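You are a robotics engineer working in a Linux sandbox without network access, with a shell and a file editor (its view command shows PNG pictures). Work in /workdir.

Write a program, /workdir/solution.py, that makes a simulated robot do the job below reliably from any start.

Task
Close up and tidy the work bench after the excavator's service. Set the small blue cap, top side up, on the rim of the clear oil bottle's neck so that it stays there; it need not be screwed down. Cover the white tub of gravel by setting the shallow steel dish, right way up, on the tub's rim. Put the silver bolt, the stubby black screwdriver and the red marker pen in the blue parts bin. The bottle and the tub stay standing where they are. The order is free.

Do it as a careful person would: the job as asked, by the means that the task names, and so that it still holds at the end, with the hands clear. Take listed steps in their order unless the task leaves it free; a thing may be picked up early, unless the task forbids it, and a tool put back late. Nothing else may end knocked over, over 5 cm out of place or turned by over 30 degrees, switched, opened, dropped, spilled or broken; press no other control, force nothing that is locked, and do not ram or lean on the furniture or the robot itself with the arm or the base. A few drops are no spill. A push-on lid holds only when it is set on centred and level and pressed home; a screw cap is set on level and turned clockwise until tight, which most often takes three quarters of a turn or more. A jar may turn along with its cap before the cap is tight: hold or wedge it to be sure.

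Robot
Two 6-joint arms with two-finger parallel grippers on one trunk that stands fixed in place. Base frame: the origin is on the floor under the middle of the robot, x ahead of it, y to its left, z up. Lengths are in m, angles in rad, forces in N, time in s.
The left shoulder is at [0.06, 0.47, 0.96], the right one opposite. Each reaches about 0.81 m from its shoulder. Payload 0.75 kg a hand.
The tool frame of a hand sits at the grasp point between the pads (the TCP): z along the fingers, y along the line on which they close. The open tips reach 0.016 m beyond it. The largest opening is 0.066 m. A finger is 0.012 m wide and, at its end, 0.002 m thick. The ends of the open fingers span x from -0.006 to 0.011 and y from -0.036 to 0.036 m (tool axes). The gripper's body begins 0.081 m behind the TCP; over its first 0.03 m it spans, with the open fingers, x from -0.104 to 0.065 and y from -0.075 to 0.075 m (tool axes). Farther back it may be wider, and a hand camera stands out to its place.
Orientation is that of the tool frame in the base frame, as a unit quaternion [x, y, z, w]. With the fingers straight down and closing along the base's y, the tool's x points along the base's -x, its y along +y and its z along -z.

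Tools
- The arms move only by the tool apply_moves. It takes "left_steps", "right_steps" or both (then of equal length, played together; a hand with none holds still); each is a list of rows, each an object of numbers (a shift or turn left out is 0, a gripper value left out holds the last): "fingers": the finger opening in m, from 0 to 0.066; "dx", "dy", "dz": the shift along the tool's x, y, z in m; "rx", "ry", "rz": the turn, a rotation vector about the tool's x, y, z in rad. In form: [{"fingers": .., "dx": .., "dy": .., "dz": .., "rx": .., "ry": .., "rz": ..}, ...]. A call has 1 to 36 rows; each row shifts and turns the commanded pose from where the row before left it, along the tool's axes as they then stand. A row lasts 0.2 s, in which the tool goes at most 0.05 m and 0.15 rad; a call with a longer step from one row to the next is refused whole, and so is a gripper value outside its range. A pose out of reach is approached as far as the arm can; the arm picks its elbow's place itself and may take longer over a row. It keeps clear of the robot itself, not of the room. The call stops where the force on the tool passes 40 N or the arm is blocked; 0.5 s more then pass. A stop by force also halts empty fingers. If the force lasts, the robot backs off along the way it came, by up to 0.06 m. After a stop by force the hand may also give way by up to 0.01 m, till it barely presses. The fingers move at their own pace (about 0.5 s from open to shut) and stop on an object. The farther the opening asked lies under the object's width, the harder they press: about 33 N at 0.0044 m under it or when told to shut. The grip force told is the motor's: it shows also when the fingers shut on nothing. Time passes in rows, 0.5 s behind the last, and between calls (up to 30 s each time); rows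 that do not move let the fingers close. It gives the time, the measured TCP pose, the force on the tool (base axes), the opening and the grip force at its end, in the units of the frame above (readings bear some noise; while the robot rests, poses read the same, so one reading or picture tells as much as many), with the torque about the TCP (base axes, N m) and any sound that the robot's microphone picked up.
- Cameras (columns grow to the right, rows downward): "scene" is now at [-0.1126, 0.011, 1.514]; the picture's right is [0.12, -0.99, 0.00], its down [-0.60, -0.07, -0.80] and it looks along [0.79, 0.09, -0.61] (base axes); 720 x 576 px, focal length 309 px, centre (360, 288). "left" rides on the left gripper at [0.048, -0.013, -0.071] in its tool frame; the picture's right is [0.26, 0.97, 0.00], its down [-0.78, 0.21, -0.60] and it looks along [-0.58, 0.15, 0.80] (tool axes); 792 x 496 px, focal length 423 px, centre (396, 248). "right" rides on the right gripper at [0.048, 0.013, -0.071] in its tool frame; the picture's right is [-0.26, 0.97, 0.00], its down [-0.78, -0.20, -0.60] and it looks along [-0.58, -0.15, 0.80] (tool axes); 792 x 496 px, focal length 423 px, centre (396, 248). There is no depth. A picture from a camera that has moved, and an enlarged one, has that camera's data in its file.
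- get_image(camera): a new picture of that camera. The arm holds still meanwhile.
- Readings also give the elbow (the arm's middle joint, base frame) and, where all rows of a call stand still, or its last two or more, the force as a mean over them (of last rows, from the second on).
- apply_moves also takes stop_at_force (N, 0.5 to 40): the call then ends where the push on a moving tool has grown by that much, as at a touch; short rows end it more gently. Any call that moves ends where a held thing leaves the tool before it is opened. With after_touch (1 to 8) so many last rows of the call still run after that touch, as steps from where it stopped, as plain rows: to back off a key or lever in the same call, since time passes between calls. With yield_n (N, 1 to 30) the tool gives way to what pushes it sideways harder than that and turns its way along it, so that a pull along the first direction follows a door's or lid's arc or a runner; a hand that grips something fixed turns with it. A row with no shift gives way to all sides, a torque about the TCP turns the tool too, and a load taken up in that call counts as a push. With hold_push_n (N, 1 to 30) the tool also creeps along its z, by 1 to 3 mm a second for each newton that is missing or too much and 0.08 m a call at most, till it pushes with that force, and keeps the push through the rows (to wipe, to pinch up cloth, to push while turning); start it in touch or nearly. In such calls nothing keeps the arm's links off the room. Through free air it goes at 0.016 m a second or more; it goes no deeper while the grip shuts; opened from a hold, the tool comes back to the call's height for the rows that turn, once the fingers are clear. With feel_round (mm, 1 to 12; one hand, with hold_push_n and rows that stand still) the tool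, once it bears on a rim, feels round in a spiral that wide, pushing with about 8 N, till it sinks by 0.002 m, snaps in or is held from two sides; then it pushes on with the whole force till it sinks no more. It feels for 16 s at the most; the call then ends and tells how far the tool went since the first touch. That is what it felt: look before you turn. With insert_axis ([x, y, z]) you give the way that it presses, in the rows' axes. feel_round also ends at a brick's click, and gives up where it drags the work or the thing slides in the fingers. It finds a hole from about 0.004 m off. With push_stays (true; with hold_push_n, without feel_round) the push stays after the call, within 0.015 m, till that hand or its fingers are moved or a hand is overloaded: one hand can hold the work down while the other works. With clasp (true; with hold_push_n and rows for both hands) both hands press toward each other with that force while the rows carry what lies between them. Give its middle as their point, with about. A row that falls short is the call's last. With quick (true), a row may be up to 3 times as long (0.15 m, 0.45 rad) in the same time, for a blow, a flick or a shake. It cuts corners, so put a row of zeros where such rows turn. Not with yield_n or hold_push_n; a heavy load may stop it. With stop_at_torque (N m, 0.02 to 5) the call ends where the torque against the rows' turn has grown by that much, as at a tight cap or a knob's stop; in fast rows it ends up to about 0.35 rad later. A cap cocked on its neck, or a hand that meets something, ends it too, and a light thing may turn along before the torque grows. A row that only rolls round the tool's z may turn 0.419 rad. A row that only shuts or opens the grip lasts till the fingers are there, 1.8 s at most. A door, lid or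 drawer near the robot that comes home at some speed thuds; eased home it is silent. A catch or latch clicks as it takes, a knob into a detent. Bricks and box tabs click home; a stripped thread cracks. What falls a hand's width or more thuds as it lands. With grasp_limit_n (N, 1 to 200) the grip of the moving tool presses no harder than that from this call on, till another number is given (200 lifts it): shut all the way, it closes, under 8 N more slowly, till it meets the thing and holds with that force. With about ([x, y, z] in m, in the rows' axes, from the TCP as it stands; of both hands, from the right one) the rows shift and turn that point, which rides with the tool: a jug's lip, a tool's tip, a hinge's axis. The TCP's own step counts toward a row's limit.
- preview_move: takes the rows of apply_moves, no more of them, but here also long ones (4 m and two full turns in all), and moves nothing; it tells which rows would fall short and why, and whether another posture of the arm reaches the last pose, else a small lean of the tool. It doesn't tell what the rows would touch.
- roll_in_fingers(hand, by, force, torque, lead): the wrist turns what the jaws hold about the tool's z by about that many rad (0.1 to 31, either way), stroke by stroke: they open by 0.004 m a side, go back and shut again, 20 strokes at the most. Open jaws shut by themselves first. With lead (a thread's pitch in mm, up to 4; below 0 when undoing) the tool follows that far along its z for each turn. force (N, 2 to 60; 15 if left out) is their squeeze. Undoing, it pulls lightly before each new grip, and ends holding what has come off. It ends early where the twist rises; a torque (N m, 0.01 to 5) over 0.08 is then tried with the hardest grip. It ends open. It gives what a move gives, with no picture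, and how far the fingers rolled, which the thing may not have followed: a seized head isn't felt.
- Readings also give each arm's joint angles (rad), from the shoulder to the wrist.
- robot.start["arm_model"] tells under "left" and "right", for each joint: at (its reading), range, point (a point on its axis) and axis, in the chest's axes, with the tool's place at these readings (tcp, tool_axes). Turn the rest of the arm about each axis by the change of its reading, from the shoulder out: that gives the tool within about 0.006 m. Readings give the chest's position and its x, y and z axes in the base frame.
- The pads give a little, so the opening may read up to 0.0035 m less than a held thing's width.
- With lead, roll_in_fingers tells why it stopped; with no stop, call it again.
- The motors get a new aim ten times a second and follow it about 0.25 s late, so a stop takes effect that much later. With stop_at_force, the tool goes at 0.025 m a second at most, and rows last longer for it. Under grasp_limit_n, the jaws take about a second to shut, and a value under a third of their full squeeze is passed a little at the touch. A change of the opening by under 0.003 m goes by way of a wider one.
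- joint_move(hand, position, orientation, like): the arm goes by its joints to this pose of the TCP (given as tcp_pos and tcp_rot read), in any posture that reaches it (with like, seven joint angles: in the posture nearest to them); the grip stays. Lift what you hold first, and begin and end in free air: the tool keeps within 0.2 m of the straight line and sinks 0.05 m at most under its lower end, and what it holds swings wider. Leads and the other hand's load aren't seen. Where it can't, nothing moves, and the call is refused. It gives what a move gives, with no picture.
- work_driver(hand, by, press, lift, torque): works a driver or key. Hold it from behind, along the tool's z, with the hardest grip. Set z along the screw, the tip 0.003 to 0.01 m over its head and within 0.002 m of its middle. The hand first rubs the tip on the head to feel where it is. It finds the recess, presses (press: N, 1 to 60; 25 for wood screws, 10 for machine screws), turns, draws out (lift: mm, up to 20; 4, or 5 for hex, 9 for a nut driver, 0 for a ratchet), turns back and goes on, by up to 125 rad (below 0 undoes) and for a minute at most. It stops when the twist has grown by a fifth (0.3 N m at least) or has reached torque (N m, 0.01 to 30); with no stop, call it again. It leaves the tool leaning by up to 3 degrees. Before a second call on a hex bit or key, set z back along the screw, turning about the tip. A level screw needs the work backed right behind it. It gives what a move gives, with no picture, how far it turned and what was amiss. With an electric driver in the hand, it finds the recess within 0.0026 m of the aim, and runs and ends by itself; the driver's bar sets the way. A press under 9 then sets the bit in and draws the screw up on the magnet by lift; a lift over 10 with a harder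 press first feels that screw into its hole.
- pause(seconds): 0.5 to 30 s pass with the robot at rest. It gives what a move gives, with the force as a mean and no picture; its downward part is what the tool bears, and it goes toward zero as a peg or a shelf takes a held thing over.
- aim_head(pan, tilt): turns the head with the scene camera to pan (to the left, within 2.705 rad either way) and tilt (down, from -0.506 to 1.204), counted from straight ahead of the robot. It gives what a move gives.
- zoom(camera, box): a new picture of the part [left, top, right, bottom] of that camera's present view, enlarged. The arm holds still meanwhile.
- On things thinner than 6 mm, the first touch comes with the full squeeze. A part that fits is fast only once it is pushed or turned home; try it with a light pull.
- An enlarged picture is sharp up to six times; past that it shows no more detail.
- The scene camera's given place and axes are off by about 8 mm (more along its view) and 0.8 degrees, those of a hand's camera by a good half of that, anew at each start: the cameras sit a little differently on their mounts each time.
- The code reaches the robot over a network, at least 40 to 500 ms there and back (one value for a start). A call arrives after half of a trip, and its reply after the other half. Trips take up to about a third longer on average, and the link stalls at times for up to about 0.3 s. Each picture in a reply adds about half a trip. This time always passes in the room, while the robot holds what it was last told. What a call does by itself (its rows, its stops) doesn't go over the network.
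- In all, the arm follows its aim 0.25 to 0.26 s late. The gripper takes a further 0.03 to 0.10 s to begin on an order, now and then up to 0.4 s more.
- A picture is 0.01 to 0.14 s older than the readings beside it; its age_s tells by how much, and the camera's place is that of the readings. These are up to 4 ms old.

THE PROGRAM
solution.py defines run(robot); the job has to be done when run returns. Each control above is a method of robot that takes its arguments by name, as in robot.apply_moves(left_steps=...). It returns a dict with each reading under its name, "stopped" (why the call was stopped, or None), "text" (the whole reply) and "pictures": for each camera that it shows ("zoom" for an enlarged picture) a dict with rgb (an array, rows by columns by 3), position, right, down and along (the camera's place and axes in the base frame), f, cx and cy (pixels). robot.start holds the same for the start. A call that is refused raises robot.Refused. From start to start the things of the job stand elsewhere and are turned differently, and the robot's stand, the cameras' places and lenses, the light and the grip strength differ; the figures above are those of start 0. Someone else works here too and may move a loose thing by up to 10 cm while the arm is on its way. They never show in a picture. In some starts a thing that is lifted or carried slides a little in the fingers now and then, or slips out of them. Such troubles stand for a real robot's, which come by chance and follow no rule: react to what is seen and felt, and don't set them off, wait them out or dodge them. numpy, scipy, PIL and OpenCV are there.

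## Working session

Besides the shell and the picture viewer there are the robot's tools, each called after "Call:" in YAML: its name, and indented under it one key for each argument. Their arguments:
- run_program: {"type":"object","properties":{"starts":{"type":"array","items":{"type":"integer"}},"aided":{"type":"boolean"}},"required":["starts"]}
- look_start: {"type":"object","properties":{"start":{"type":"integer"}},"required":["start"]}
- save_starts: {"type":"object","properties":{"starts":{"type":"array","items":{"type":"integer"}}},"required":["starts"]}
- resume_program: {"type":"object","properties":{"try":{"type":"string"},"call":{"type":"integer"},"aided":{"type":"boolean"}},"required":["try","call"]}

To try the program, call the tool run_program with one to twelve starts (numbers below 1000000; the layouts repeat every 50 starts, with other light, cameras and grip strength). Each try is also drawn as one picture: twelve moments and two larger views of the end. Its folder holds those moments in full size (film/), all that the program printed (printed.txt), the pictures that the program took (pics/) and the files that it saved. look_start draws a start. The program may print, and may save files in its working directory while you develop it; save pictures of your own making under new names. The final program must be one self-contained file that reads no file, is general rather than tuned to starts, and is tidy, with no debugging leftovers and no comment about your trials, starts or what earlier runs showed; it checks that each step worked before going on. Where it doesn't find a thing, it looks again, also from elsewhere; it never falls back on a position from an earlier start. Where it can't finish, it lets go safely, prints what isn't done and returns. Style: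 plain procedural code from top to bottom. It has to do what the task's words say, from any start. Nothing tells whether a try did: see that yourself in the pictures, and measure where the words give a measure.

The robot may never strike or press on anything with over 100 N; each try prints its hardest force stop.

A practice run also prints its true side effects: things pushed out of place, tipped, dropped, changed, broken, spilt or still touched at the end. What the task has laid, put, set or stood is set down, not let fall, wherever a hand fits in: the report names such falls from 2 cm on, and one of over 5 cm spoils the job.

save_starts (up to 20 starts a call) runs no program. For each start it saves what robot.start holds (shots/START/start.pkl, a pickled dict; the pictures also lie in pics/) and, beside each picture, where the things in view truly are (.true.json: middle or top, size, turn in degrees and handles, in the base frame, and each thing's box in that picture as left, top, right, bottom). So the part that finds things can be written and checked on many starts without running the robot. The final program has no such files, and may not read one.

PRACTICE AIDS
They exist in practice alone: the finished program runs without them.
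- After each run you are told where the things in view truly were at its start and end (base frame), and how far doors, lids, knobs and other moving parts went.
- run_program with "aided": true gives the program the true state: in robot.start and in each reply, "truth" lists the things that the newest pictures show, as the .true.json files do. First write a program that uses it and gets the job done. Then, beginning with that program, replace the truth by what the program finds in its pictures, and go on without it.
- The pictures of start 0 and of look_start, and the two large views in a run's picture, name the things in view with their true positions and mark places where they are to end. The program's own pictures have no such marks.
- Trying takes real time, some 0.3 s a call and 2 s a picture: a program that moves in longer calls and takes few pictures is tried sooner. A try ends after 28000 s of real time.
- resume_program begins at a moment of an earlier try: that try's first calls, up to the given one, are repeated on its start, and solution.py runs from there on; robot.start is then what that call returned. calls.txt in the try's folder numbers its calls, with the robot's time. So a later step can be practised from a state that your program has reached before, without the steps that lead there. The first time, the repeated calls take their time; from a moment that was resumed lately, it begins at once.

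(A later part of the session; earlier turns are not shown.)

View /workdir/view/m043c.png

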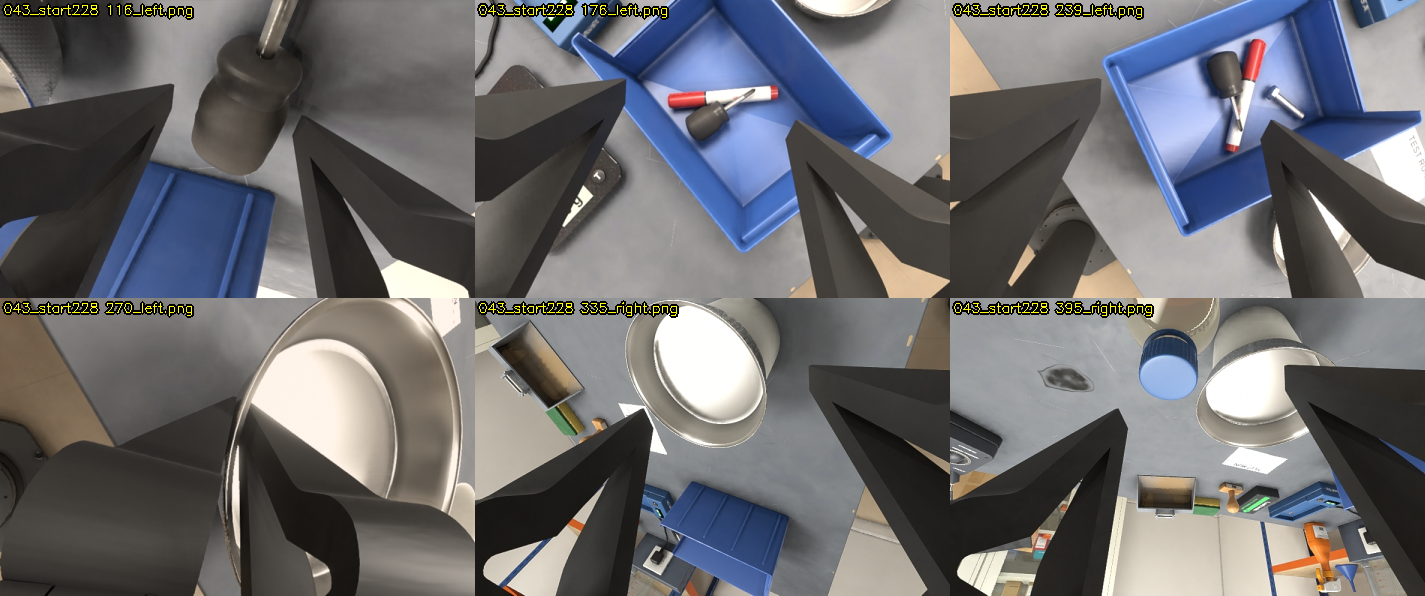

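View /workdir/runs/043_start228/film.png

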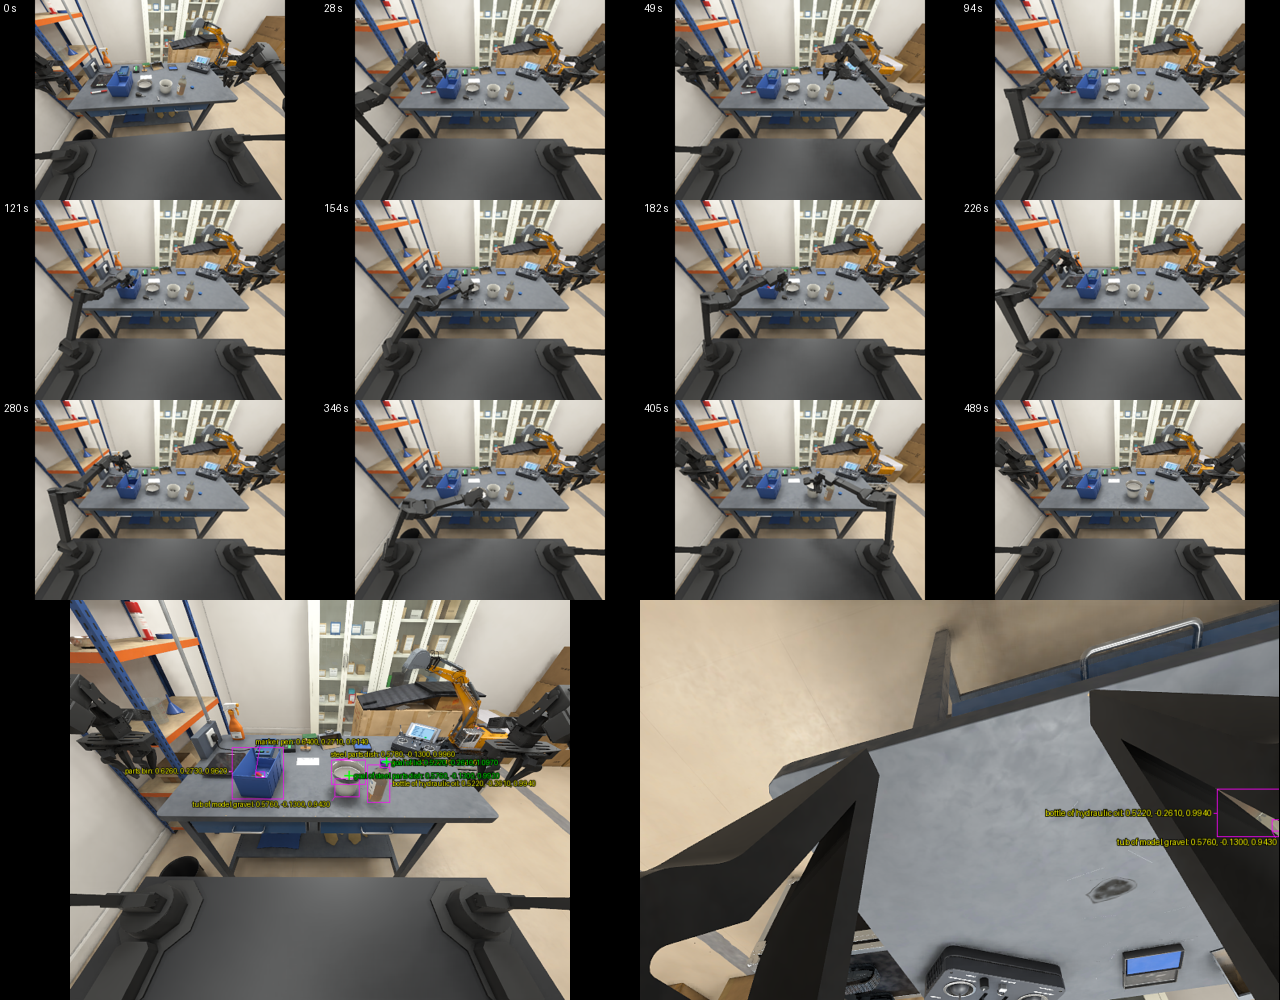

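Call:
run_program:
  starts: [238,289,240,241,242,243,244,295,246,247,248,249]

```text
start 238: the program ran to its end; ended at 556 s after 403 calls; force stops 0; side effects: none; picture: runs/044_start238/film.png
truly, at the start (base frame, m): lid middle [0.59, -0.35, 0.908], turned -90.0 degrees; bottle of hydraulic oil middle [0.676, -0.28, 0.994], turned -9.0 degrees; steel parts dish middle [0.67, 0.11, 0.921], turned -90.0 degrees; tub of model gravel middle [0.497, -0.117, 0.943], turned -102.0 degrees; marker pen middle [0.539, 0.505, 0.909], turned -5.0 degrees; parts bin middle [0.674, 0.333, 0.962], turned 112.0 degrees; stubby screwdriver middle [0.45, 0.284, 0.916], turned -64.0 degrees; bolt middle [0.52, 0.082, 0.909], turned 21.0 degrees
truly, at the end (base frame, m): lid middle [0.678, -0.282, 1.086], turned -166.0 degrees; bottle of hydraulic oil middle [0.678, -0.282, 0.994], turned -8.0 degrees; steel parts dish middle [0.494, -0.113, 0.996], turned -142.0 degrees; tub of model gravel middle [0.497, -0.117, 0.943], turned -102.0 degrees; parts bin middle [0.675, 0.333, 0.962], turned 111.0 degrees
truly, parts that move: kitchen scale tare button slides from 0 (shut) to 2 (open) mm: -0 at the start, -0 to -0 on the way, -0 at the end; left bench drawer slides from 0 (shut) to 340 (open) mm: 0 at the start, 0 to 0 on the way, 0 at the end; charger start key slides from 0 (shut) to 2 (open) mm: -0 at the start, -0 to -0 on the way, -0 at the end; right bench drawer slides from 0 (shut) to 340 (open) mm: 0 at the start, 0 to 0 on the way, 0 at the end; oil flow dial turns from -120 (shut) to 120 (open) degrees: 0 at the start, 0 to 0 on the way, 0 at the end; transmitter power switch slides from -12 (shut) to 0 (open) mm: -0 at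 the start, -0 to -0 on the way, -0 at the end; right stick sideways turns from 0 (shut) to 25 (open) degrees: -0 at the start, -0 to -0 on the way, -0 at the end; right stick turns from 0 (shut) to 25 (open) degrees: 0 at the start, 0 to 0 on the way, 0 at the end
Starting over: the left arm was stopped in row 5 (left hand): the held thing left the tool; the commanded pose is now the measured one.
Trying again: the cap and the neck are not both in sight.
All done.

start 289: the program ran to its end; ended at 514 s after 300 calls; force stops 0; side effects: none; picture: runs/044_start289/film.png
truly, at the start (base frame, m): lid middle [0.54, -0.4, 0.908], turned -90.0 degrees; bottle of hydraulic oil middle [0.441, -0.349, 0.994], turned -110.0 degrees; steel parts dish middle [0.62, 0.06, 0.921], turned -90.0 degrees; tub of model gravel middle [0.444, -0.093, 0.943], turned -161.0 degrees; marker pen middle [0.503, 0.444, 0.909], turned -47.0 degrees; parts bin middle [0.467, 0.277, 0.962], turned 81.0 degrees; stubby screwdriver middle [0.404, 0.104, 0.916], turned -172.0 degrees; bolt middle [0.505, 0.034, 0.909], turned 117.0 degrees; kitchen scale tare button middle [0.634, 0.455, 0.919], slid to -0.0 (shut 0.0, open 0.002)
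truly, at the end (base frame, m): lid middle [0.442, -0.348, 1.086], turned -164.0 degrees; bottle of hydraulic oil middle [0.442, -0.348, 0.994], turned -110.0 degrees; steel parts dish middle [0.441, -0.088, 0.996], turned -142.0 degrees; tub of model gravel middle [0.445, -0.093, 0.943], turned -161.0 degrees; marker pen middle [0.508, 0.273, 0.913], turned 112.0 degrees; parts bin middle [0.467, 0.277, 0.962], turned 81.0 degrees; stubby screwdriver middle [0.45, 0.277, 0.92], turned 79.0 degrees
truly, parts that move: kitchen scale tare button slides from 0 (shut) to 2 (open) mm: -0 at the start, -0 to -0 on the way, -0 at the end; left bench drawer slides from 0 (shut) to 340 (open) mm: 0 at the start, 0 to 0 on the way, 0 at the end; charger start key slides from 0 (shut) to 2 (open) mm: -0 at the start, -0 to -0 on the way, -0 at the end; right bench drawer slides from 0 (shut) to 340 (open) mm: 0 at the start, 0 to 0 on the way, 0 at the end; oil flow dial turns from -120 (shut) to 120 (open) degrees: 0 at the start, 0 to 0 on the way, 0 at the end; transmitter power switch slides from -12 (shut) to 0 (open) mm: -0 at the start, -0 to -0 on the way, -0 at the end; right stick sideways turns from 0 (shut) to 25 (open) degrees: -0 at the start, -0 to -0 on the way, -0 at the end; right stick turns from 0 (shut) to 25 (open) degrees: 0 at the start, 0 to 0 on the way, 0 at the end
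Starting over: the marker is not where it was.
All done.

start 240: the program ran to its end; ended at 447 s after 288 calls; force stops 0; side effects: none; picture: runs/044_start240/film.png
truly, at the start (base frame, m): lid middle [0.44, -0.4, 0.908], turned -90.0 degrees; bottle of hydraulic oil middle [0.325, -0.217, 0.994], turned -87.0 degrees; steel parts dish middle [0.549, 0.058, 0.921], turned -1.0 degrees; tub of model gravel middle [0.486, -0.11, 0.943], turned -6.0 degrees; marker pen middle [0.38, 0.438, 0.909], turned 6.0 degrees; parts bin middle [0.525, 0.27, 0.962], turned -178.0 degrees; stubby screwdriver middle [0.405, -0.007, 0.916], turned 175.0 degrees; bolt middle [0.321, -0.027, 0.909], turned -118.0 degrees; kitchen scale tare button middle [0.534, 0.455, 0.919], slid to -0.0 (shut 0.0, open 0.002); kitchen scale middle [0.62, 0.51, 0.909], turned -90.0 degrees; left bench drawer middle [0.418, 0.315, 0.789], slid to 0.0 (shut 0.0, open 0.34); right bench drawer middle [0.418, -0.27, 0.789], slid to 0.0 (shut 0.0, open 0.34)
truly, at the end (base frame, m): lid middle [0.325, -0.217, 1.086], turned -57.0 degrees; bottle of hydraulic oil middle [0.325, -0.217, 0.994], turned -87.0 degrees; steel parts dish middle [0.488, -0.105, 0.996], turned -61.0 degrees; tub of model gravel middle [0.486, -0.11, 0.943], turned -6.0 degrees; parts bin middle [0.525, 0.27, 0.962], turned -178.0 degrees; kitchen scale middle [0.62, 0.51, 0.909], turned -90.0 degrees; left bench drawer middle [0.418, 0.315, 0.789], slid to 0.0 (shut 0.0, open 0.34)
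truly, parts that move: kitchen scale tare button slides from 0 (shut) to 2 (open) mm: -0 at the start, -0 to -0 on the way, -0 at the end; left bench drawer slides from 0 (shut) to 340 (open) mm: 0 at the start, 0 to 0 on the way, 0 at the end; right bench drawer slides from 0 (shut) to 340 (open) mm: 0 at the start, 0 to 0 on the way, 0 at the end; charger start key slides from 0 (shut) to 2 (open) mm: -0 at the start, -0 to -0 on the way, -0 at the end; oil flow dial turns from -120 (shut) to 120 (open) degrees: 0 at the start, 0 to 0 on the way, 0 at the end; transmitter power switch slides from -12 (shut) to 0 (open) mm: -0 at the start, -0 to -0 on the way, -0 at the end; right stick turns from 0 (shut) to 25 (open) degrees: 0 at the start, 0 to 0 on the way, 0 at the end; left stick turns from 0 (shut) to 25 (open) degrees: 0 at the start, 0 to 0 on the way, 0 at the end
All done.

start 241: the program ran to its end; ended at 601 s after 348 calls; force stops 0; side effects: none; picture: runs/044_start241/film.png
truly, at the start (base frame, m): lid middle [0.54, -0.35, 0.908], turned -90.0 degrees; bottle of hydraulic oil middle [0.567, -0.253, 0.994], turned 1.0 degrees; steel parts dish middle [0.63, 0.098, 0.921], turned 1.0 degrees; tub of model gravel middle [0.612, -0.103, 0.943], turned 170.0 degrees; marker pen middle [0.525, 0.603, 0.909], turned 67.0 degrees; parts bin middle [0.625, 0.289, 0.962], turned 90.0 degrees; stubby screwdriver middle [0.479, 0.145, 0.916], turned 109.0 degrees; bolt middle [0.378, 0.158, 0.909], turned -137.0 degrees
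truly, at the end (base frame, m): lid middle [0.567, -0.253, 1.086], turned -78.0 degrees; bottle of hydraulic oil middle [0.567, -0.253, 0.994], turned 1.0 degrees; steel parts dish middle [0.614, -0.099, 0.996], turned -66.0 degrees; tub of model gravel middle [0.612, -0.103, 0.943], turned 170.0 degrees; parts bin middle [0.63, 0.29, 0.962], turned 89.0 degrees; stubby screwdriver middle [0.67, 0.291, 0.92], turned 93.0 degrees
truly, parts that move: kitchen scale tare button slides from 0 (shut) to 2 (open) mm: -0 at the start, -0 to -0 on the way, -0 at the end; left bench drawer slides from 0 (shut) to 340 (open) mm: 0 at the start, 0 to 0 on the way, 0 at the end; charger start key slides from 0 (shut) to 2 (open) mm: -0 at the start, -0 to -0 on the way, -0 at the end; right bench drawer slides from 0 (shut) to 340 (open) mm: 0 at the start, 0 to 0 on the way, 0 at the end; oil flow dial turns from -120 (shut) to 120 (open) degrees: 0 at the start, 0 to 0 on the way, 0 at the end; transmitter power switch slides from -12 (shut) to 0 (open) mm: -0 at the start, -0 to -0 on the way, -0 at the end; right stick turns from 0 (shut) to 25 (open) degrees: 0 at the start, 0 to 0 on the way, 0 at the end; right stick sideways turns from 0 (shut) to 25 (open) degrees: -0 at the start, -0 to -0 on the way, -0 at the end
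All done.

start 242: the program ran to its end; ended at 488 s after 315 calls; force stops 0; side effects: none; picture: runs/044_start242/film.png
truly, at the start (base frame, m): lid middle [0.44, -0.5, 0.908], turned -90.0 degrees; bottle of hydraulic oil middle [0.476, -0.344, 0.994], turned -166.0 degrees; steel parts dish middle [0.502, -0.035, 0.921], turned -94.0 degrees; tub of model gravel middle [0.331, -0.261, 0.943], turned -47.0 degrees; marker pen middle [0.287, 0.399, 0.909], turned -121.0 degrees; parts bin middle [0.351, 0.171, 0.962], turned -86.0 degrees; stubby screwdriver middle [0.307, -0.054, 0.916], turned 146.0 degrees; bolt middle [0.335, -0.138, 0.909], turned 155.0 degrees; kitchen scale tare button middle [0.534, 0.355, 0.919], slid to -0.0 (shut 0.0, open 0.002); kitchen scale middle [0.62, 0.41, 0.909], turned -90.0 degrees
truly, at the end (base frame, m): lid middle [0.478, -0.344, 1.086], turned -68.0 degrees; bottle of hydraulic oil middle [0.478, -0.344, 0.994], turned -166.0 degrees; steel parts dish middle [0.336, -0.256, 0.996], turned -113.0 degrees; tub of model gravel middle [0.332, -0.26, 0.943], turned -47.0 degrees; marker pen middle [0.348, 0.168, 0.913], turned -54.0 degrees; parts bin middle [0.351, 0.171, 0.962], turned -86.0 degrees; stubby screwdriver middle [0.322, 0.171, 0.925], turned 100.0 degrees; bolt middle [0.411, 0.144, 0.913], turned 123.0 degrees; right bench drawer middle [0.418, -0.37, 0.789], slid to 0.0 (shut 0.0, open 0.34); kitchen scale middle [0.62, 0.41, 0.909], turned -90.0 degrees
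truly, parts that move: kitchen scale tare button slides from 0 (shut) to 2 (open) mm: -0 at the start, -0 to -0 on the way, -0 at the end; right bench drawer slides from 0 (shut) to 340 (open) mm: 0 at the start, 0 to 0 on the way, 0 at the end; left bench drawer slides from 0 (shut) to 340 (open) mm: 0 at the start, 0 to 0 on the way, 0 at the end; charger start key slides from 0 (shut) to 2 (open) mm: -0 at the start, -0 to -0 on the way, -0 at the end; oil flow dial turns from -120 (shut) to 120 (open) degrees: 0 at the start, 0 to 0 on the way, 0 at the end; left stick turns from 0 (shut) to 25 (open) degrees: 0 at the start, 0 to 0 on the way, 0 at the end; right stick sideways turns from 0 (shut) to 25 (open) degrees: -0 at the start, -0 to -0 on the way, -0 at the end; right stick turns from 0 (shut) to 25 (open) degrees: 0 at the start, 0 to 0 on the way, 0 at the end
All done.

start 243: the program ran to its end; ended at 504 s after 361 calls; force stops 3, the hardest at 40 N; side effects: none; picture: runs/044_start243/film.png
truly, at the start (base frame, m): lid middle [0.54, -0.4, 0.908], turned -90.0 degrees; bottle of hydraulic oil middle [0.484, -0.23, 0.994], turned -81.0 degrees; steel parts dish middle [0.626, 0.068, 0.921], turned -17.0 degrees; tub of model gravel middle [0.54, -0.1, 0.943], turned -90.0 degrees; marker pen middle [0.538, 0.43, 0.909], turned -82.0 degrees; parts bin middle [0.56, 0.26, 0.962], turned -90.0 degrees; stubby screwdriver middle [0.374, 0.104, 0.916], turned 98.0 degrees; bolt middle [0.427, -0.119, 0.909], turned -53.0 degrees; kitchen scale tare button middle [0.634, 0.455, 0.919], slid to -0.0 (shut 0.0, open 0.002)
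truly, at the end (base frame, m): lid middle [0.497, -0.245, 1.086], turned -75.0 degrees; bottle of hydraulic oil middle [0.497, -0.245, 0.994], turned -85.0 degrees; steel parts dish middle [0.535, -0.093, 0.996], turned -73.0 degrees; tub of model gravel middle [0.54, -0.1, 0.943], turned -90.0 degrees; marker pen middle [0.546, 0.259, 0.913], turned -57.0 degrees; parts bin middle [0.56, 0.26, 0.962], turned -90.0 degrees; stubby screwdriver middle [0.596, 0.259, 0.92], turned -92.0 degrees
truly, parts that move: kitchen scale tare button slides from 0 (shut) to 2 (open) mm: -0 at the start, -0 to -0 on the way, -0 at the end; left bench drawer slides from 0 (shut) to 340 (open) mm: 0 at the start, 0 to 0 on the way, 0 at the end; charger start key slides from 0 (shut) to 2 (open) mm: -0 at the start, -0 to -0 on the way, -0 at the end; right bench drawer slides from 0 (shut) to 340 (open) mm: 0 at the start, 0 to 0 on the way, 0 at the end; oil flow dial turns from -120 (shut) to 120 (open) degrees: 0 at the start, 0 to 0 on the way, 0 at the end; transmitter power switch slides from -12 (shut) to 0 (open) mm: -0 at the start, -0 to -0 on the way, -0 at the end; right stick sideways turns from 0 (shut) to 25 (open) degrees: -0 at the start, -0 to -0 on the way, -0 at the end; right stick turns from 0 (shut) to 25 (open) degrees: 0 at the start, 0 to 0 on the way, 0 at the end
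All done.

start 244: the program ran to its end; ended at 392 s after 304 calls; force stops 0; side effects: none; picture: runs/044_start244/film.png
truly, at the start (base frame, m): lid middle [0.54, -0.3, 0.908], turned -90.0 degrees; bottle of hydraulic oil middle [0.407, -0.187, 0.994], turned -23.0 degrees; steel parts dish middle [0.62, 0.16, 0.921], turned -90.0 degrees; tub of model gravel middle [0.459, 0.027, 0.943], turned -101.0 degrees; marker pen middle [0.518, 0.539, 0.909], turned -27.0 degrees; parts bin middle [0.548, 0.404, 0.962], turned -88.0 degrees; stubby screwdriver middle [0.504, 0.22, 0.916], turned 91.0 degrees; bolt middle [0.417, 0.141, 0.909], turned -17.0 degrees
truly, at the end (base frame, m): lid middle [0.41, -0.186, 1.086], turned -70.0 degrees; bottle of hydraulic oil middle [0.41, -0.186, 0.994], turned -24.0 degrees; steel parts dish middle [0.461, 0.029, 0.996], turned -95.0 degrees; tub of model gravel middle [0.459, 0.027, 0.943], turned -101.0 degrees; marker pen middle [0.563, 0.403, 0.913], turned 120.0 degrees; parts bin middle [0.548, 0.404, 0.962], turned -88.0 degrees; stubby screwdriver middle [0.513, 0.398, 0.92], turned 97.0 degrees
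truly, parts that move: left bench drawer slides from 0 (shut) to 340 (open) mm: 0 at the start, 0 to 0 on the way, 0 at the end; kitchen scale tare button slides from 0 (shut) to 2 (open) mm: -0 at the start, -0 to -0 on the way, -0 at the end; charger start key slides from 0 (shut) to 2 (open) mm: -0 at the start, -0 to -0 on the way, -0 at the end; oil flow dial turns from -120 (shut) to 120 (open) degrees: 0 at the start, 0 to 0 on the way, 0 at the end; transmitter power switch slides from -12 (shut) to 0 (open) mm: -0 at the start, -0 to -0 on the way, -0 at the end; right stick turns from 0 (shut) to 25 (open) degrees: 0 at the start, 0 to 0 on the way, 0 at the end; right stick sideways turns from 0 (shut) to 25 (open) degrees: -0 at the start, -0 to -0 on the way, -0 at the end; right bench drawer slides from 0 (shut) to 340 (open) mm: 0 at the start, 0 to 0 on the way, 0 at the end
Starting over: the marker is not where it was.
All done.

start 295: the program ran to its end; ended at 442 s after 298 calls; force stops 0; side effects: none; picture: runs/044_start295/film.png
truly, at the start (base frame, m): lid middle [0.44, -0.3, 0.908], turned -90.0 degrees; bottle of hydraulic oil middle [0.323, -0.221, 0.994], turned 137.0 degrees; steel parts dish middle [0.509, 0.161, 0.921], turned -100.0 degrees; tub of model gravel middle [0.362, -0.078, 0.943], turned -67.0 degrees; marker pen middle [0.304, 0.482, 0.909], turned 166.0 degrees; parts bin middle [0.522, 0.391, 0.962], turned 69.0 degrees; stubby screwdriver middle [0.296, 0.175, 0.916], turned 2.0 degrees; bolt middle [0.31, 0.081, 0.909], turned -91.0 degrees
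truly, at the end (base frame, m): lid middle [0.324, -0.22, 1.086], turned -110.0 degrees; bottle of hydraulic oil middle [0.324, -0.22, 0.994], turned 137.0 degrees; steel parts dish middle [0.363, -0.077, 0.996], turned -174.0 degrees; tub of model gravel middle [0.362, -0.078, 0.943], turned -67.0 degrees; marker pen middle [0.526, 0.394, 0.913], turned 100.0 degrees; parts bin middle [0.522, 0.391, 0.962], turned 69.0 degrees; left bench drawer middle [0.418, 0.415, 0.789], slid to 0.0 (shut 0.0, open 0.34); kitchen scale middle [0.62, 0.61, 0.909], turned -90.0 degrees
truly, parts that move: left bench drawer slides from 0 (shut) to 340 (open) mm: 0 at the start, 0 to 0 on the way, 0 at the end; charger start key slides from 0 (shut) to 2 (open) mm: -0 at the start, -0 to -0 on the way, -0 at the end; oil flow dial turns from -120 (shut) to 120 (open) degrees: 0 at the start, 0 to 0 on the way, 0 at the end; transmitter power switch slides from -12 (shut) to 0 (open) mm: -0 at the start, -0 to -0 on the way, -0 at the end; right stick turns from 0 (shut) to 25 (open) degrees: 0 at the start, 0 to 0 on the way, 0 at the end; right stick sideways turns from 0 (shut) to 25 (open) degrees: -0 at the start, -0 to -0 on the way, -0 at the end; right track lever turns from 0 (shut) to 25 (open) degrees: 0 at the start, 0 to 0 on the way, 0 at the end; left track lever turns from 0 (shut) to 25 (open) degrees: 0 at the start, 0 to 0 on the way, 0 at the end
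All done.

start 246: the program ran to its end; ended at 722 s after 456 calls; force stops 0; side effects: nut dish bolt8 on the floor; picture: runs/044_start246/film.png
truly, at the start (base frame, m): lid middle [0.54, -0.3, 0.908], turned -90.0 degrees; bottle of hydraulic oil middle [0.482, -0.161, 0.994], turned -112.0 degrees; steel parts dish middle [0.653, 0.168, 0.921], turned 92.0 degrees; tub of model gravel middle [0.577, -0.017, 0.943], turned 124.0 degrees; marker pen middle [0.472, 0.478, 0.909], turned -1.0 degrees; parts bin middle [0.627, 0.35, 0.962], turned 81.0 degrees; stubby screwdriver middle [0.45, 0.277, 0.916], turned -88.0 degrees; bolt middle [0.435, 0.057, 0.909], turned 144.0 degrees
truly, at the end (base frame, m): lid middle [0.482, -0.161, 1.086], turned -72.0 degrees; bottle of hydraulic oil middle [0.482, -0.161, 0.994], turned -111.0 degrees; steel parts dish middle [0.575, -0.012, 0.996], turned 43.0 degrees; tub of model gravel middle [0.577, -0.017, 0.943], turned 124.0 degrees; marker pen middle [0.686, 0.339, 0.912], turned 61.0 degrees; parts bin middle [0.627, 0.35, 0.962], turned 81.0 degrees; stubby screwdriver middle [0.625, 0.328, 0.92], turned -93.0 degrees; kitchen scale tare button middle [0.634, 0.555, 0.919], slid to -0.0 (shut 0.0, open 0.002)
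truly, parts that move: kitchen scale tare button slides from 0 (shut) to 2 (open) mm: -0 at the start, -0 to -0 on the way, -0 at the end; left bench drawer slides from 0 (shut) to 340 (open) mm: 0 at the start, 0 to 0 on the way, 0 at the end; charger start key slides from 0 (shut) to 2 (open) mm: -0 at the start, -0 to -0 on the way, -0 at the end; oil flow dial turns from -120 (shut) to 120 (open) degrees: 0 at the start, 0 to 0 on the way, 0 at the end; transmitter power switch slides from -12 (shut) to 0 (open) mm: -0 at the start, -0 to -0 on the way, -0 at the end; right stick turns from 0 (shut) to 25 (open) degrees: 0 at the start, 0 to 0 on the way, 0 at the end; right stick sideways turns from 0 (shut) to 25 (open) degrees: -0 at the start, -0 to -0 on the way, -0 at the end; right bench drawer slides from 0 (shut) to 340 (open) mm: 0 at the start, 0 to 0 on the way, 0 at the end
Starting over: the bolt is not where it was.
Starting over: the bolt has slipped out of the fingers.
Left for later: the bolt is nowhere to be seen.
Left for later: the bolt is nowhere to be seen.
Left for later: the bolt is nowhere to be seen.
Not done: the bolt has not been set down at the bin.

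start 247: the program ran to its end; ended at 536 s after 379 calls; force stops 7, the hardest at 40 N; side effects: none; picture: runs/044_start247/film.png
truly, at the start (base frame, m): lid middle [0.54, -0.45, 0.908], turned -90.0 degrees; bottle of hydraulic oil middle [0.54, -0.343, 0.994], turned -178.0 degrees; steel parts dish middle [0.622, 0.017, 0.921], turned -179.0 degrees; tub of model gravel middle [0.508, -0.159, 0.943], turned -31.0 degrees; marker pen middle [0.495, 0.36, 0.909], turned 179.0 degrees; parts bin middle [0.585, 0.199, 0.962], turned 91.0 degrees; stubby screwdriver middle [0.459, 0.04, 0.916], turned -44.0 degrees; bolt middle [0.368, -0.031, 0.909], turned 87.0 degrees; kitchen scale tare button middle [0.634, 0.405, 0.919], slid to -0.0 (shut 0.0, open 0.002)
truly, at the end (base frame, m): lid middle [0.542, -0.343, 1.086], turned -104.0 degrees; bottle of hydraulic oil middle [0.542, -0.343, 0.994], turned -178.0 degrees; steel parts dish middle [0.508, -0.157, 0.996], turned 154.0 degrees; tub of model gravel middle [0.509, -0.155, 0.943], turned -26.0 degrees; marker pen middle [0.638, 0.208, 0.913], turned 127.0 degrees; parts bin middle [0.585, 0.199, 0.962], turned 91.0 degrees; stubby screwdriver middle [0.616, 0.188, 0.92], turned -59.0 degrees; bolt middle [0.587, 0.175, 0.911], turned 123.0 degrees; kitchen scale tare button middle [0.634, 0.405, 0.919], slid to -0.0 (shut 0.0, open 0.002)
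truly, parts that move: kitchen scale tare button slides from 0 (shut) to 2 (open) mm: -0 at the start, -0 to -0 on the way, -0 at the end; left bench drawer slides from 0 (shut) to 340 (open) mm: 0 at the start, 0 to 0 on the way, 0 at the end; charger start key slides from 0 (shut) to 2 (open) mm: -0 at the start, -0 to -0 on the way, -0 at the end; right bench drawer slides from 0 (shut) to 340 (open) mm: 0 at the start, 0 to 0 on the way, 0 at the end; oil flow dial turns from -120 (shut) to 120 (open) degrees: 0 at the start, 0 to 0 on the way, 0 at the end; right stick sideways turns from 0 (shut) to 25 (open) degrees: -0 at the start, -0 to -0 on the way, -0 at the end; right stick turns from 0 (shut) to 25 (open) degrees: 0 at the start, 0 to 0 on the way, 0 at the end; right track lever turns from 0 (shut) to 25 (open) degrees: 0 at the start, 0 to 0 on the way, 0 at the end
Trying again: something holds the right arm up.
Trying again: the tub has moved.
All done.

start 248: the program ran to its end; ended at 549 s after 414 calls; force stops 0; side effects: none; picture: runs/044_start248/film.png
truly, at the start (base frame, m): lid middle [0.54, -0.5, 0.908], turned -90.0 degrees; bottle of hydraulic oil middle [0.476, -0.343, 0.994], turned -58.0 degrees; steel parts dish middle [0.62, -0.04, 0.921], turned -90.0 degrees; tub of model gravel middle [0.496, -0.21, 0.943], turned -75.0 degrees; marker pen middle [0.513, 0.396, 0.909], turned 163.0 degrees; parts bin middle [0.631, 0.173, 0.962], turned 88.0 degrees; stubby screwdriver middle [0.372, 0.054, 0.916], turned 76.0 degrees; bolt middle [0.505, -0.069, 0.909], turned -115.0 degrees; kitchen scale tare button middle [0.634, 0.355, 0.919], slid to -0.0 (shut 0.0, open 0.002)
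truly, at the end (base frame, m): lid middle [0.479, -0.345, 1.086], turned -69.0 degrees; bottle of hydraulic oil middle [0.479, -0.345, 0.994], turned -58.0 degrees; steel parts dish middle [0.496, -0.211, 0.996], turned -103.0 degrees; tub of model gravel middle [0.496, -0.21, 0.943], turned -75.0 degrees; marker pen middle [0.688, 0.191, 0.914], turned 137.0 degrees; parts bin middle [0.631, 0.173, 0.962], turned 88.0 degrees; stubby screwdriver middle [0.654, 0.164, 0.92], turned 121.0 degrees; bolt middle [0.663, 0.184, 0.912], turned -50.0 degrees
truly, parts that move: kitchen scale tare button slides from 0 (shut) to 2 (open) mm: -0 at the start, -0 to -0 on the way, -0 at the end; left bench drawer slides from 0 (shut) to 340 (open) mm: 0 at the start, 0 to 0 on the way, 0 at the end; charger start key slides from 0 (shut) to 2 (open) mm: -0 at the start, -0 to -0 on the way, -0 at the end; right bench drawer slides from 0 (shut) to 340 (open) mm: 0 at the start, 0 to 0 on the way, 0 at the end; oil flow dial turns from -120 (shut) to 120 (open) degrees: 0 at the start, 0 to 0 on the way, 0 at the end
Starting over: the marker has slipped out of the fingers.
Starting over: the bolt is not where it was.
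All done.

start 249: the program ran to its end; ended at 527 s after 329 calls; force stops 0; side effects: none; picture: runs/044_start249/film.png
truly, at the start (base frame, m): lid middle [0.49, -0.45, 0.908], turned -90.0 degrees; bottle of hydraulic oil middle [0.56, -0.312, 0.994], turned 121.0 degrees; steel parts dish middle [0.57, 0.01, 0.921], turned -90.0 degrees; tub of model gravel middle [0.551, -0.156, 0.943], turned -154.0 degrees; marker pen middle [0.378, 0.428, 0.909], turned -145.0 degrees; parts bin middle [0.51, 0.21, 0.962], turned -90.0 degrees; stubby screwdriver middle [0.393, 0.098, 0.916], turned -6.0 degrees; bolt middle [0.33, -0.093, 0.909], turned 109.0 degrees; kitchen scale tare button middle [0.584, 0.405, 0.919], slid to -0.0 (shut 0.0, open 0.002); right bench drawer middle [0.468, -0.32, 0.789], slid to 0.0 (shut 0.0, open 0.34); kitchen scale middle [0.67, 0.46, 0.909], turned -90.0 degrees
truly, at the end (base frame, m): lid middle [0.562, -0.312, 1.086], turned -75.0 degrees; bottle of hydraulic oil middle [0.562, -0.312, 0.994], turned 121.0 degrees; steel parts dish middle [0.551, -0.158, 0.996], turned -84.0 degrees; tub of model gravel middle [0.551, -0.156, 0.943], turned -154.0 degrees; marker pen middle [0.49, 0.212, 0.913], turned 120.0 degrees; parts bin middle [0.51, 0.21, 0.962], turned -90.0 degrees; stubby screwdriver middle [0.572, 0.19, 0.92], turned -54.0 degrees; bolt middle [0.457, 0.185, 0.913], turned 70.0 degrees
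truly, parts that move: kitchen scale tare button slides from 0 (shut) to 2 (open) mm: -0 at the start, -0 to -0 on the way, -0 at the end; right bench drawer slides from 0 (shut) to 340 (open) mm: 0 at the start, 0 to 0 on the way, 0 at the end; left bench drawer slides from 0 (shut) to 340 (open) mm: 0 at the start, 0 to 0 on the way, 0 at the end; charger start key slides from 0 (shut) to 2 (open) mm: -0 at the start, -0 to -0 on the way, -0 at the end; oil flow dial turns from -120 (shut) to 120 (open) degrees: 0 at the start, 0 to 0 on the way, 0 at the end; transmitter power switch slides from -12 (shut) to 0 (open) mm: -0 at the start, -0 to -0 on the way, -0 at the end; right stick sideways turns from 0 (shut) to 25 (open) degrees: -0 at the start, -0 to -0 on the way, -0 at the end; right stick turns from 0 (shut) to 25 (open) degrees: 0 at the start, 0 to 0 on the way, 0 at the end
Starting over: the bolt is not where it was.
All done.
```

```bash
cd /workdir && cat parts/p6_job.py
```

```text
# ---------------------------------------------------------------- looking around

# Where the left hand looks at the bench from above: its place, lean and roll. The right hand mirrors it.
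SWEEP = (([0.33, 0.42, 1.17], 0, 0), ([0.5, 0.4, 1.17], 0.3, 1.5), ([0.5, 0.1, 1.17], 0.6, -1.0),
         ([0.42, 0.2, 1.17], 0.2, 2.6), ([0.42, 0.25, 1.17], 0.2, -1.4))
UPPER_ARM_BOX = block((-0.04, 0.1, 2), (-0.04, 0.04, 2), (0, 0.34, 2))
FOREARM_BOX = block((-0.04, 0.33, 2), (-0.045, 0.045, 2), (-0.04, 0.04, 2))


def travel(S, hand, q):
    if not np.isfinite(q).all():
        raise Trouble(f"a place is out of the {hand} arm's reach")
    for posture, pace in zip((*plan_way(S, hand, q), q), (0.5, 1.0, 0.5)):
        move_to(S, hand, posture, pace)


def park(S):
    """Bring both arms out of the way; one that meets something tries again from higher up."""
    for hand in HANDS:
        home = joints_for(hand, frame([0.3, SHOULDER[hand][1], 1.19], pointing(0, 0, 0)))
        if miss(S, hand, home) > 0.02:
            try:
                travel(S, hand, home)
            except Trouble:
                lift(S, hand, LIFT)
                travel(S, hand, home)


def tie_in(S, shot, reach):
    tie = tie_to_map(S, shot, reach)
    if tie:
        S.ties.append(tie)
        refit_calibration(S)


def look(S, hand):
    """A view from a hand's camera, which also betters the calibration."""
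    shot = hand_shot(S, hand)
    tie_in(S, shot, 15)
    return sight(S, shot)


def glance(S, name):
    """The scene camera's view of a thing's surroundings, without what the arms and their load cover."""
    middle = project(true_camera(S, S.scene), S.things[name][:3, 3] + size_of(name)[2] / 2 * UP)
    left, top = np.clip(middle / 4 + [-90, 72], 0, [540, 432])
    shot = scene_shot(S, [int(left)], [int(top)])
    for hand in HANDS:
        upper, fore, _, tool = link_frames(hand, true_joints(S, hand))
        fingers = np.concatenate([finger_points(FINGER, side, finger_gap(S, hand)) for side in (-1, 1)])
        for pose, points in ((upper, UPPER_ARM_BOX), (fore, FOREARM_BOX), (tool, GRIPPER), (tool, fingers),
                             (tool, np.r_[S.load, [PAD]])):
            shot.seen &= ~outline_mask(true_camera(S, shot), carry(pose, points), shot.seen.shape, 8)
    return sight(S, shot)


def sweep(S, hand):
    """Shots of a hand's half of the bench from above."""
    side, shots = np.sign(SHOULDER[hand][1]), []
    set_fingers(S, hand, OPEN)
    for place, lean, roll in SWEEP:
        place = np.multiply(place, [1, side, 1])
        move_to(S, hand, joints_for(hand, frame(place, pointing(bearing(hand, place), lean, roll * side))), 1.0)
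        shots.append(hand_shot(S, hand))
    park(S)
    return shots


def calibrate(S):
    """Fit the cameras and the arms' joints to one another by the bench's mottling; gives the hands' views."""
    park(S)
    S.reply = S.robot.aim_head(pan=0.0, tilt=0.77)
    S.scene, shots = scene_shot(S), []
    draw_map(S)
    for hand in HANDS:
        own = sweep(S, hand)
        for shot in own:
            tie_in(S, shot, 60)
        S.fingertips.append(fingertip_pixels(S, own))
        shots += own
    draw_map(S)
    S.ties = [tie for tie in (tie_to_map(S, shot, 6) for shot in shots) if tie]
    refit_calibration(S)
    return [sight(S, shot) for shot in shots]


def survey(S, views=()):
    """With the arms out of the way, see in the scene camera's picture where everything is now."""
    park(S)
    S.scene, S.surveyed = scene_shot(S), S.reply["time"]
    draw_map(S)
    view = sight(S, S.scene)
    for name in LARGE + RODS + ("cap",):
        if name in S.things and support(S, name) != "bin":
            fit = expect(S, view, name)
            if fit.there and support(S, name) == "bench":
                note(S, name, fit.pose)
            elif fit.gone and not find_on_bench(S, [view], name) and support(S, name) == "bench":
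                # A thing that is missing may lie on its goal and hide it.
                if all(other in S.things for other in GOALS if GOALS[other] == name):
                    del S.things[name]
        elif name not in S.things and name != S.held and not find_on_bench(S, [view], name):
            find_on_bench(S, views, name)


def look_at(S, goal, points, hand=None):
    """A close view of some points of a goal or the bench, from a hand that is there already or else the nearer one."""
    place = points.mean(0) + 0.15 * UP
    arm = hand or min(HANDS, key=lambda arm: length(place - SHOULDER[arm]))
    like = true_joints(S, arm) if hand else solve_joints(arm, frame(place, pointing(bearing(arm, place), 0.4, 0)))
    travel(S, arm, plan_look(S, arm, goal, points, np.clip(like, JOINT_LOW, JOINT_HIGH)))
    set_fingers(S, arm, OPEN)
    return look(S, arm)


def inspect(S, goal, hand=None):
    """Look from close by at what lies in or on a goal."""
    points = block((-0.11, 0.11, 5), (-0.07, 0.07, 3), (0, 0, 1)) if goal == "bin" else surface_points(goal)
    view = look_at(S, goal, carry(S.things[goal], points[points[:, 2] > points[:, 2].max() - 0.03]), hand)
    if goal == "bin":
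        track(S, view, goal)
        find_in_bin(S, view)
    else:
        find_on_rim(S, view, next(name for name in GOALS if GOALS[name] == goal))
    park(S)


def seek(S, name):
    """Look for a thing that the scene camera does not show: at its goal, behind the large things and all over."""
    if GOALS.get(name) in S.things:
        inspect(S, GOALS[name])
    hidden = hidden_places(S)
    while name not in S.things and len(hidden) > 4:
        patch = max(length(hidden - hidden[:, None]) < 0.11, key=np.sum)
        find_on_bench(S, [look_at(S, "bench", hidden[patch])], name)
        hidden = hidden[~patch]
        park(S)
    if name not in S.things:
        find_on_bench(S, [sight(S, shot) for hand in HANDS for shot in sweep(S, hand)], name)
    if name not in S.things:
        raise Trouble(f"the {name} is nowhere to be seen")


# ---------------------------------------------------------------- moving a thing

MOST_DETOURS, MOST_RAKES = 4, 3


def check_grip(S, plan):
    if finger_gap(S, plan.hand) < EMPTY:
        raise Trouble(f"the {plan.name} has slipped out of the fingers")


def check_unmoved(S, view, name, tolerance):
    fit = expect(S, view, name)
    if fit.gone or fit.there and displacement(name, fit.pose, S.things[name]) > tolerance:
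        raise Trouble(f"the {name} has moved")


def approach(S, plan):
    """Lower the open fingers round a thing, looking at it on the way; gives how far they stay above their aim."""
    hand, name = plan.hand, plan.name
    set_fingers(S, hand, plan.opening)
    for _ in range(3):
        former = S.things[name]
        if not grip_cost(S, name, grip_space(S, name), hand, (former @ plan.grip)[None], plan.opening)[0] < BLOCKED:
            raise Trouble(f"the {name} needs another grip")
        travel(S, hand, before_grip(hand, former @ plan.grip))
        if not track(S, look(S, hand), name):
            del S.things[name]
            raise Trouble(f"the {name} is not where it was")
        if displacement(name, S.things[name], former) < 0.006:
            break
    tool = S.things[name] @ plan.grip
    hover(S, hand, tool, PAD)
    check_unmoved(S, sight(S, hand_shot(S, hand)), name, 0.008)
    return lower(S, hand, tool[2, 3], 0.005)


def grasp(S, plan):
    hand, name = plan.hand, plan.name
    if approach(S, plan) > 0.005:
        raise Trouble(f"the fingers do not get down round the {name}")
    set_fingers(S, hand, 0)
    if not GRIPS[name].width[0] < finger_gap(S, hand) < GRIPS[name].width[1]:
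        raise Trouble(f"the {name} is not between the fingers")


def pick_up(S, plan):
    hand, name = plan.hand, plan.name
    grasp(S, plan)
    S.held, S.sources[name] = name, S.things.pop(name)
    plan.hold = shifted(plan.hold, (true_tool(S, hand) - S.sources[name] @ plan.grip)[2, 3] * UP)
    S.load = carry(np.linalg.inv(plan.hold), surface_points(name))
    lift(S, hand, LIFT)
    check_load(S, plan)


def check_load(S, plan):
    """Make sure that a thing is still held; what has to go on a rim is also measured in the fingers."""
    check_grip(S, plan)
    if plan.name not in RODS:
        see_load(S, sight(S, hand_shot(S, plan.hand)), plan)


def drawn_in(hand, tool, distance):
    """A pose a little nearer to the shoulder: a hand that bears on something drifts outward."""
    return shifted(tool, -distance * heading(bearing(hand, tool[:3, 3])))


def centre_cap(S, plan, inward):
    """Steer the cap over or onto the neck, with both in one picture; gives the tool's height at the rim."""
    hand = plan.hand
    for _ in range(4):
        view = sight(S, hand_shot(S, hand))
        cap, seen = see_load(S, view, plan)
        neck = standing(*S.things["bottle"][:2, 3], 0, SEAT_Z["bottle"] + SINK)
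        fit = fit_pose(screened(view, {"cap": cap}), "neck", neck, 0.005 * np.eye(3, 6))
        if not seen or fit.share < 0.15 or fit.score < SEEN_FROM["neck"]:
            raise Trouble("the cap and the neck are not both in sight")
        before = true_tool(S, hand)
        target = drawn_in(hand, shifted(before, fit.pose[:3, 3] - cap[:3, 3]), inward)
        if before[2, 3] < target[2, 3] + 0.001:
            follow(S, hand, at_height(hand, true_joints(S, hand), target[2, 3] + 0.012), 0.4)
        lower(S, hand, target[2, 3] + 0.004, 0.012)
        take_aim(S, hand, target, np.linalg.inv(plan.hold)[:3, 3], 0.0004)
        after = true_tool(S, hand)
        if length((after - before)[:3, 3]) < 0.001 or after[2, 3] < target[2, 3] - 0.005:
            break
    return target[2, 3]


def put_down(S, plan):
    hand, name, goal = plan.hand, plan.name, plan.goal
    if goal not in (*S.things, "bench"):
        raise Trouble(f"the {goal} is out of sight")
    plan_placing(S, plan)
    travel(S, hand, arc(hand, plan.target @ plan.hold, BIN_HEIGHT + 0.015 if goal == "bin" else LIFT + SINK)[0])
    check_load(S, plan)
    tool, middle = plan.target @ plan.hold, np.linalg.inv(plan.hold)[:3, 3]
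    if goal == "bin":
        check_unmoved(S, glance(S, goal), goal, 0.008)
        descend(S, hand, tool, 0.05, middle)
    if goal != "bench":
        check_unmoved(S, glance(S, goal), goal, 0.008 if goal == "bin" else 0.004)
    if goal in ("bin", "bench"):
        hover(S, hand, tool, middle)
        seated = lower(S, hand, tool[2, 3] - 0.001, 0.005) + fall_height(name, goal, plan.target) < MOST_FALL
    else:
        hover(S, hand, drawn_in(hand, shifted(tool, SINK * UP), 0.0025), middle)
        if name == "cap":
            seated = any(lower(S, hand, centre_cap(S, plan, inward) - 0.006, 0.004) < 0.0025
                         for inward in (0.001, 0.002, 0))
        else:
            seated = 0.002 < lower(S, hand, tool[2, 3] - 0.03, 0.006) < 0.057
    if not seated:
        raise Trouble(f"the {name} does not come to rest where it should")
    check_grip(S, plan)
    let_go(S, plan)
    S.things[name] = plan.target
    S.dropped.discard(name)


def let_go(S, plan):
    set_fingers(S, plan.hand, np.clip(finger_gap(S, plan.hand), GRIPS[plan.name].opening, OPEN))
    S.held, S.load = None, NO_LOAD
    lift(S, plan.hand, LIFT)


def deliver(S, plan):
    """Put a held thing at its goal; if that does not work, on a free spot of the bench."""
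    for goal in [plan.goal] * 3 + ["bench"] * 2:
        if goal != plan.goal:
            plan.goal, plan.then = goal, None
        try:
            return put_down(S, plan)
        except Trouble as trouble:
            check_grip(S, plan)
            print(f"Trying again: {trouble}.")
            lift(S, plan.hand, 0.025)
            survey(S)
            check_load(S, plan)
    raise Trouble(f"there is no place for the {plan.name}")


def give_up(S, plan):
    """Empty the hand; what it still holds is set back where it was taken from."""
    try:
        if S.held and finger_gap(S, plan.hand) > EMPTY:
            tool = S.sources[plan.name] @ plan.grip
            travel(S, plan.hand, arc(plan.hand, tool, LIFT)[0])
            lower(S, plan.hand, tool[2, 3], 0.012)
    finally:
        if S.held and finger_gap(S, plan.hand) <= EMPTY:
            S.dropped.add(plan.name)
        let_go(S, plan)


def transfer(S, plan):
    try:
        pick_up(S, plan)
        deliver(S, plan)
    except Trouble as trouble:
        print(f"Starting over: {trouble}.")
        S.failures[plan.hand].append(solve_joints(plan.hand, S.sources[plan.name] @ plan.grip))
        return give_up(S, plan)
    if plan.goal == "bench":
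        S.detours[plan.name] += 1
    else:
        inspect(S, plan.goal, plan.hand)


def make_room(S, name, cost):
    """Slide the bin a little, once at the most, if that makes a part easier to put in; tells whether it was tried."""
    plan = name in RODS and not S.bin_slid and choose_slide(S, name, 0.8 * min(cost, BLOCKED))
    if not plan:
        return False
    try:
        grasp(S, plan)
        S.bin_slid = True
        move_to(S, plan.hand, solve_joints(plan.hand, shifted(true_tool(S, plan.hand), plan.shift)), 0.2, 0.01)
        note(S, "bin", shifted(S.things["bin"], plan.shift))
    finally:
        let_go(S, plan)
    return True


def rake(S, name):
    """Draw a rod away from something that it lies against; tells whether that was tried."""
    side = name in RODS and S.rakes[name] < MOST_RAKES and hemmed_side(S, name)
    plan = side and plan_rake(S, name, side)
    if not plan or plan.cost > BLOCKED:
        return False
    S.rakes[name] += 1
    try:
        approach(S, plan)
        set_fingers(S, plan.hand, GRIPS[name].width[1])
    finally:
        let_go(S, plan)
    return True


def bring(S, name, may_wait):
    """Get a thing to its goal; it may wait if that is hard, or easier once the others are out of the way."""
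    for _ in range(4):
        if S.reply["time"] > S.surveyed:
            survey(S)
        for needed in (GOALS[name], name):
            if needed not in S.things:
                seek(S, needed)
        if is_done(S, name):
            return
        if S.detours[name] > MOST_DETOURS:
            raise Trouble(f"the {name} keeps ending on the bench")
        if rake(S, name):
            continue
        S.sources[name] = S.things[name]
        plan = choose_transfer(S, name)
        if may_wait and plan.cost > EASY:
            if plan.cost > TIGHT or cost_among(S, name, all_else_done(S, name)) < 0.7 * plan.cost:
                return
        if plan.cost > TIGHT and make_room(S, name, plan.cost):
            continue
        if plan.cost > BLOCKED:
            raise Trouble(f"the {name} is hard to get at")
        transfer(S, plan)


# ---------------------------------------------------------------- the job

def run(robot):
    S = SimpleNamespace(robot=robot, reply=robot.start, lag={hand: np.zeros(6) for hand in HANDS},
                        calibration=np.zeros(len(CALIBRATION_SPREAD)), ties=[], fingertips=[],
                        things={}, sources={}, laid={}, held=None, load=NO_LOAD, dropped=set(), bin_slid=False,
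                        detours=dict.fromkeys(GOALS, 0), rakes=dict.fromkeys(RODS, 0),
                        failures={hand: [] for hand in HANDS})
    try:
        survey(S, calibrate(S))
        for may_wait, name in itertools.product((True, False, False), GOALS):
            try:
                bring(S, name, may_wait)
            except Trouble as trouble:
                print(f"Left for later: {trouble}.")
        park(S)
    except Trouble as trouble:
        print(f"Stopped: {trouble}.")
    undone = [f"the {name} has not been set down at the {goal}" for name, goal in GOALS.items()
              if name in S.dropped or not is_done(S, name)]
    print("Not done: " + "; ".join(undone) + "." if undone else "All done.")
```

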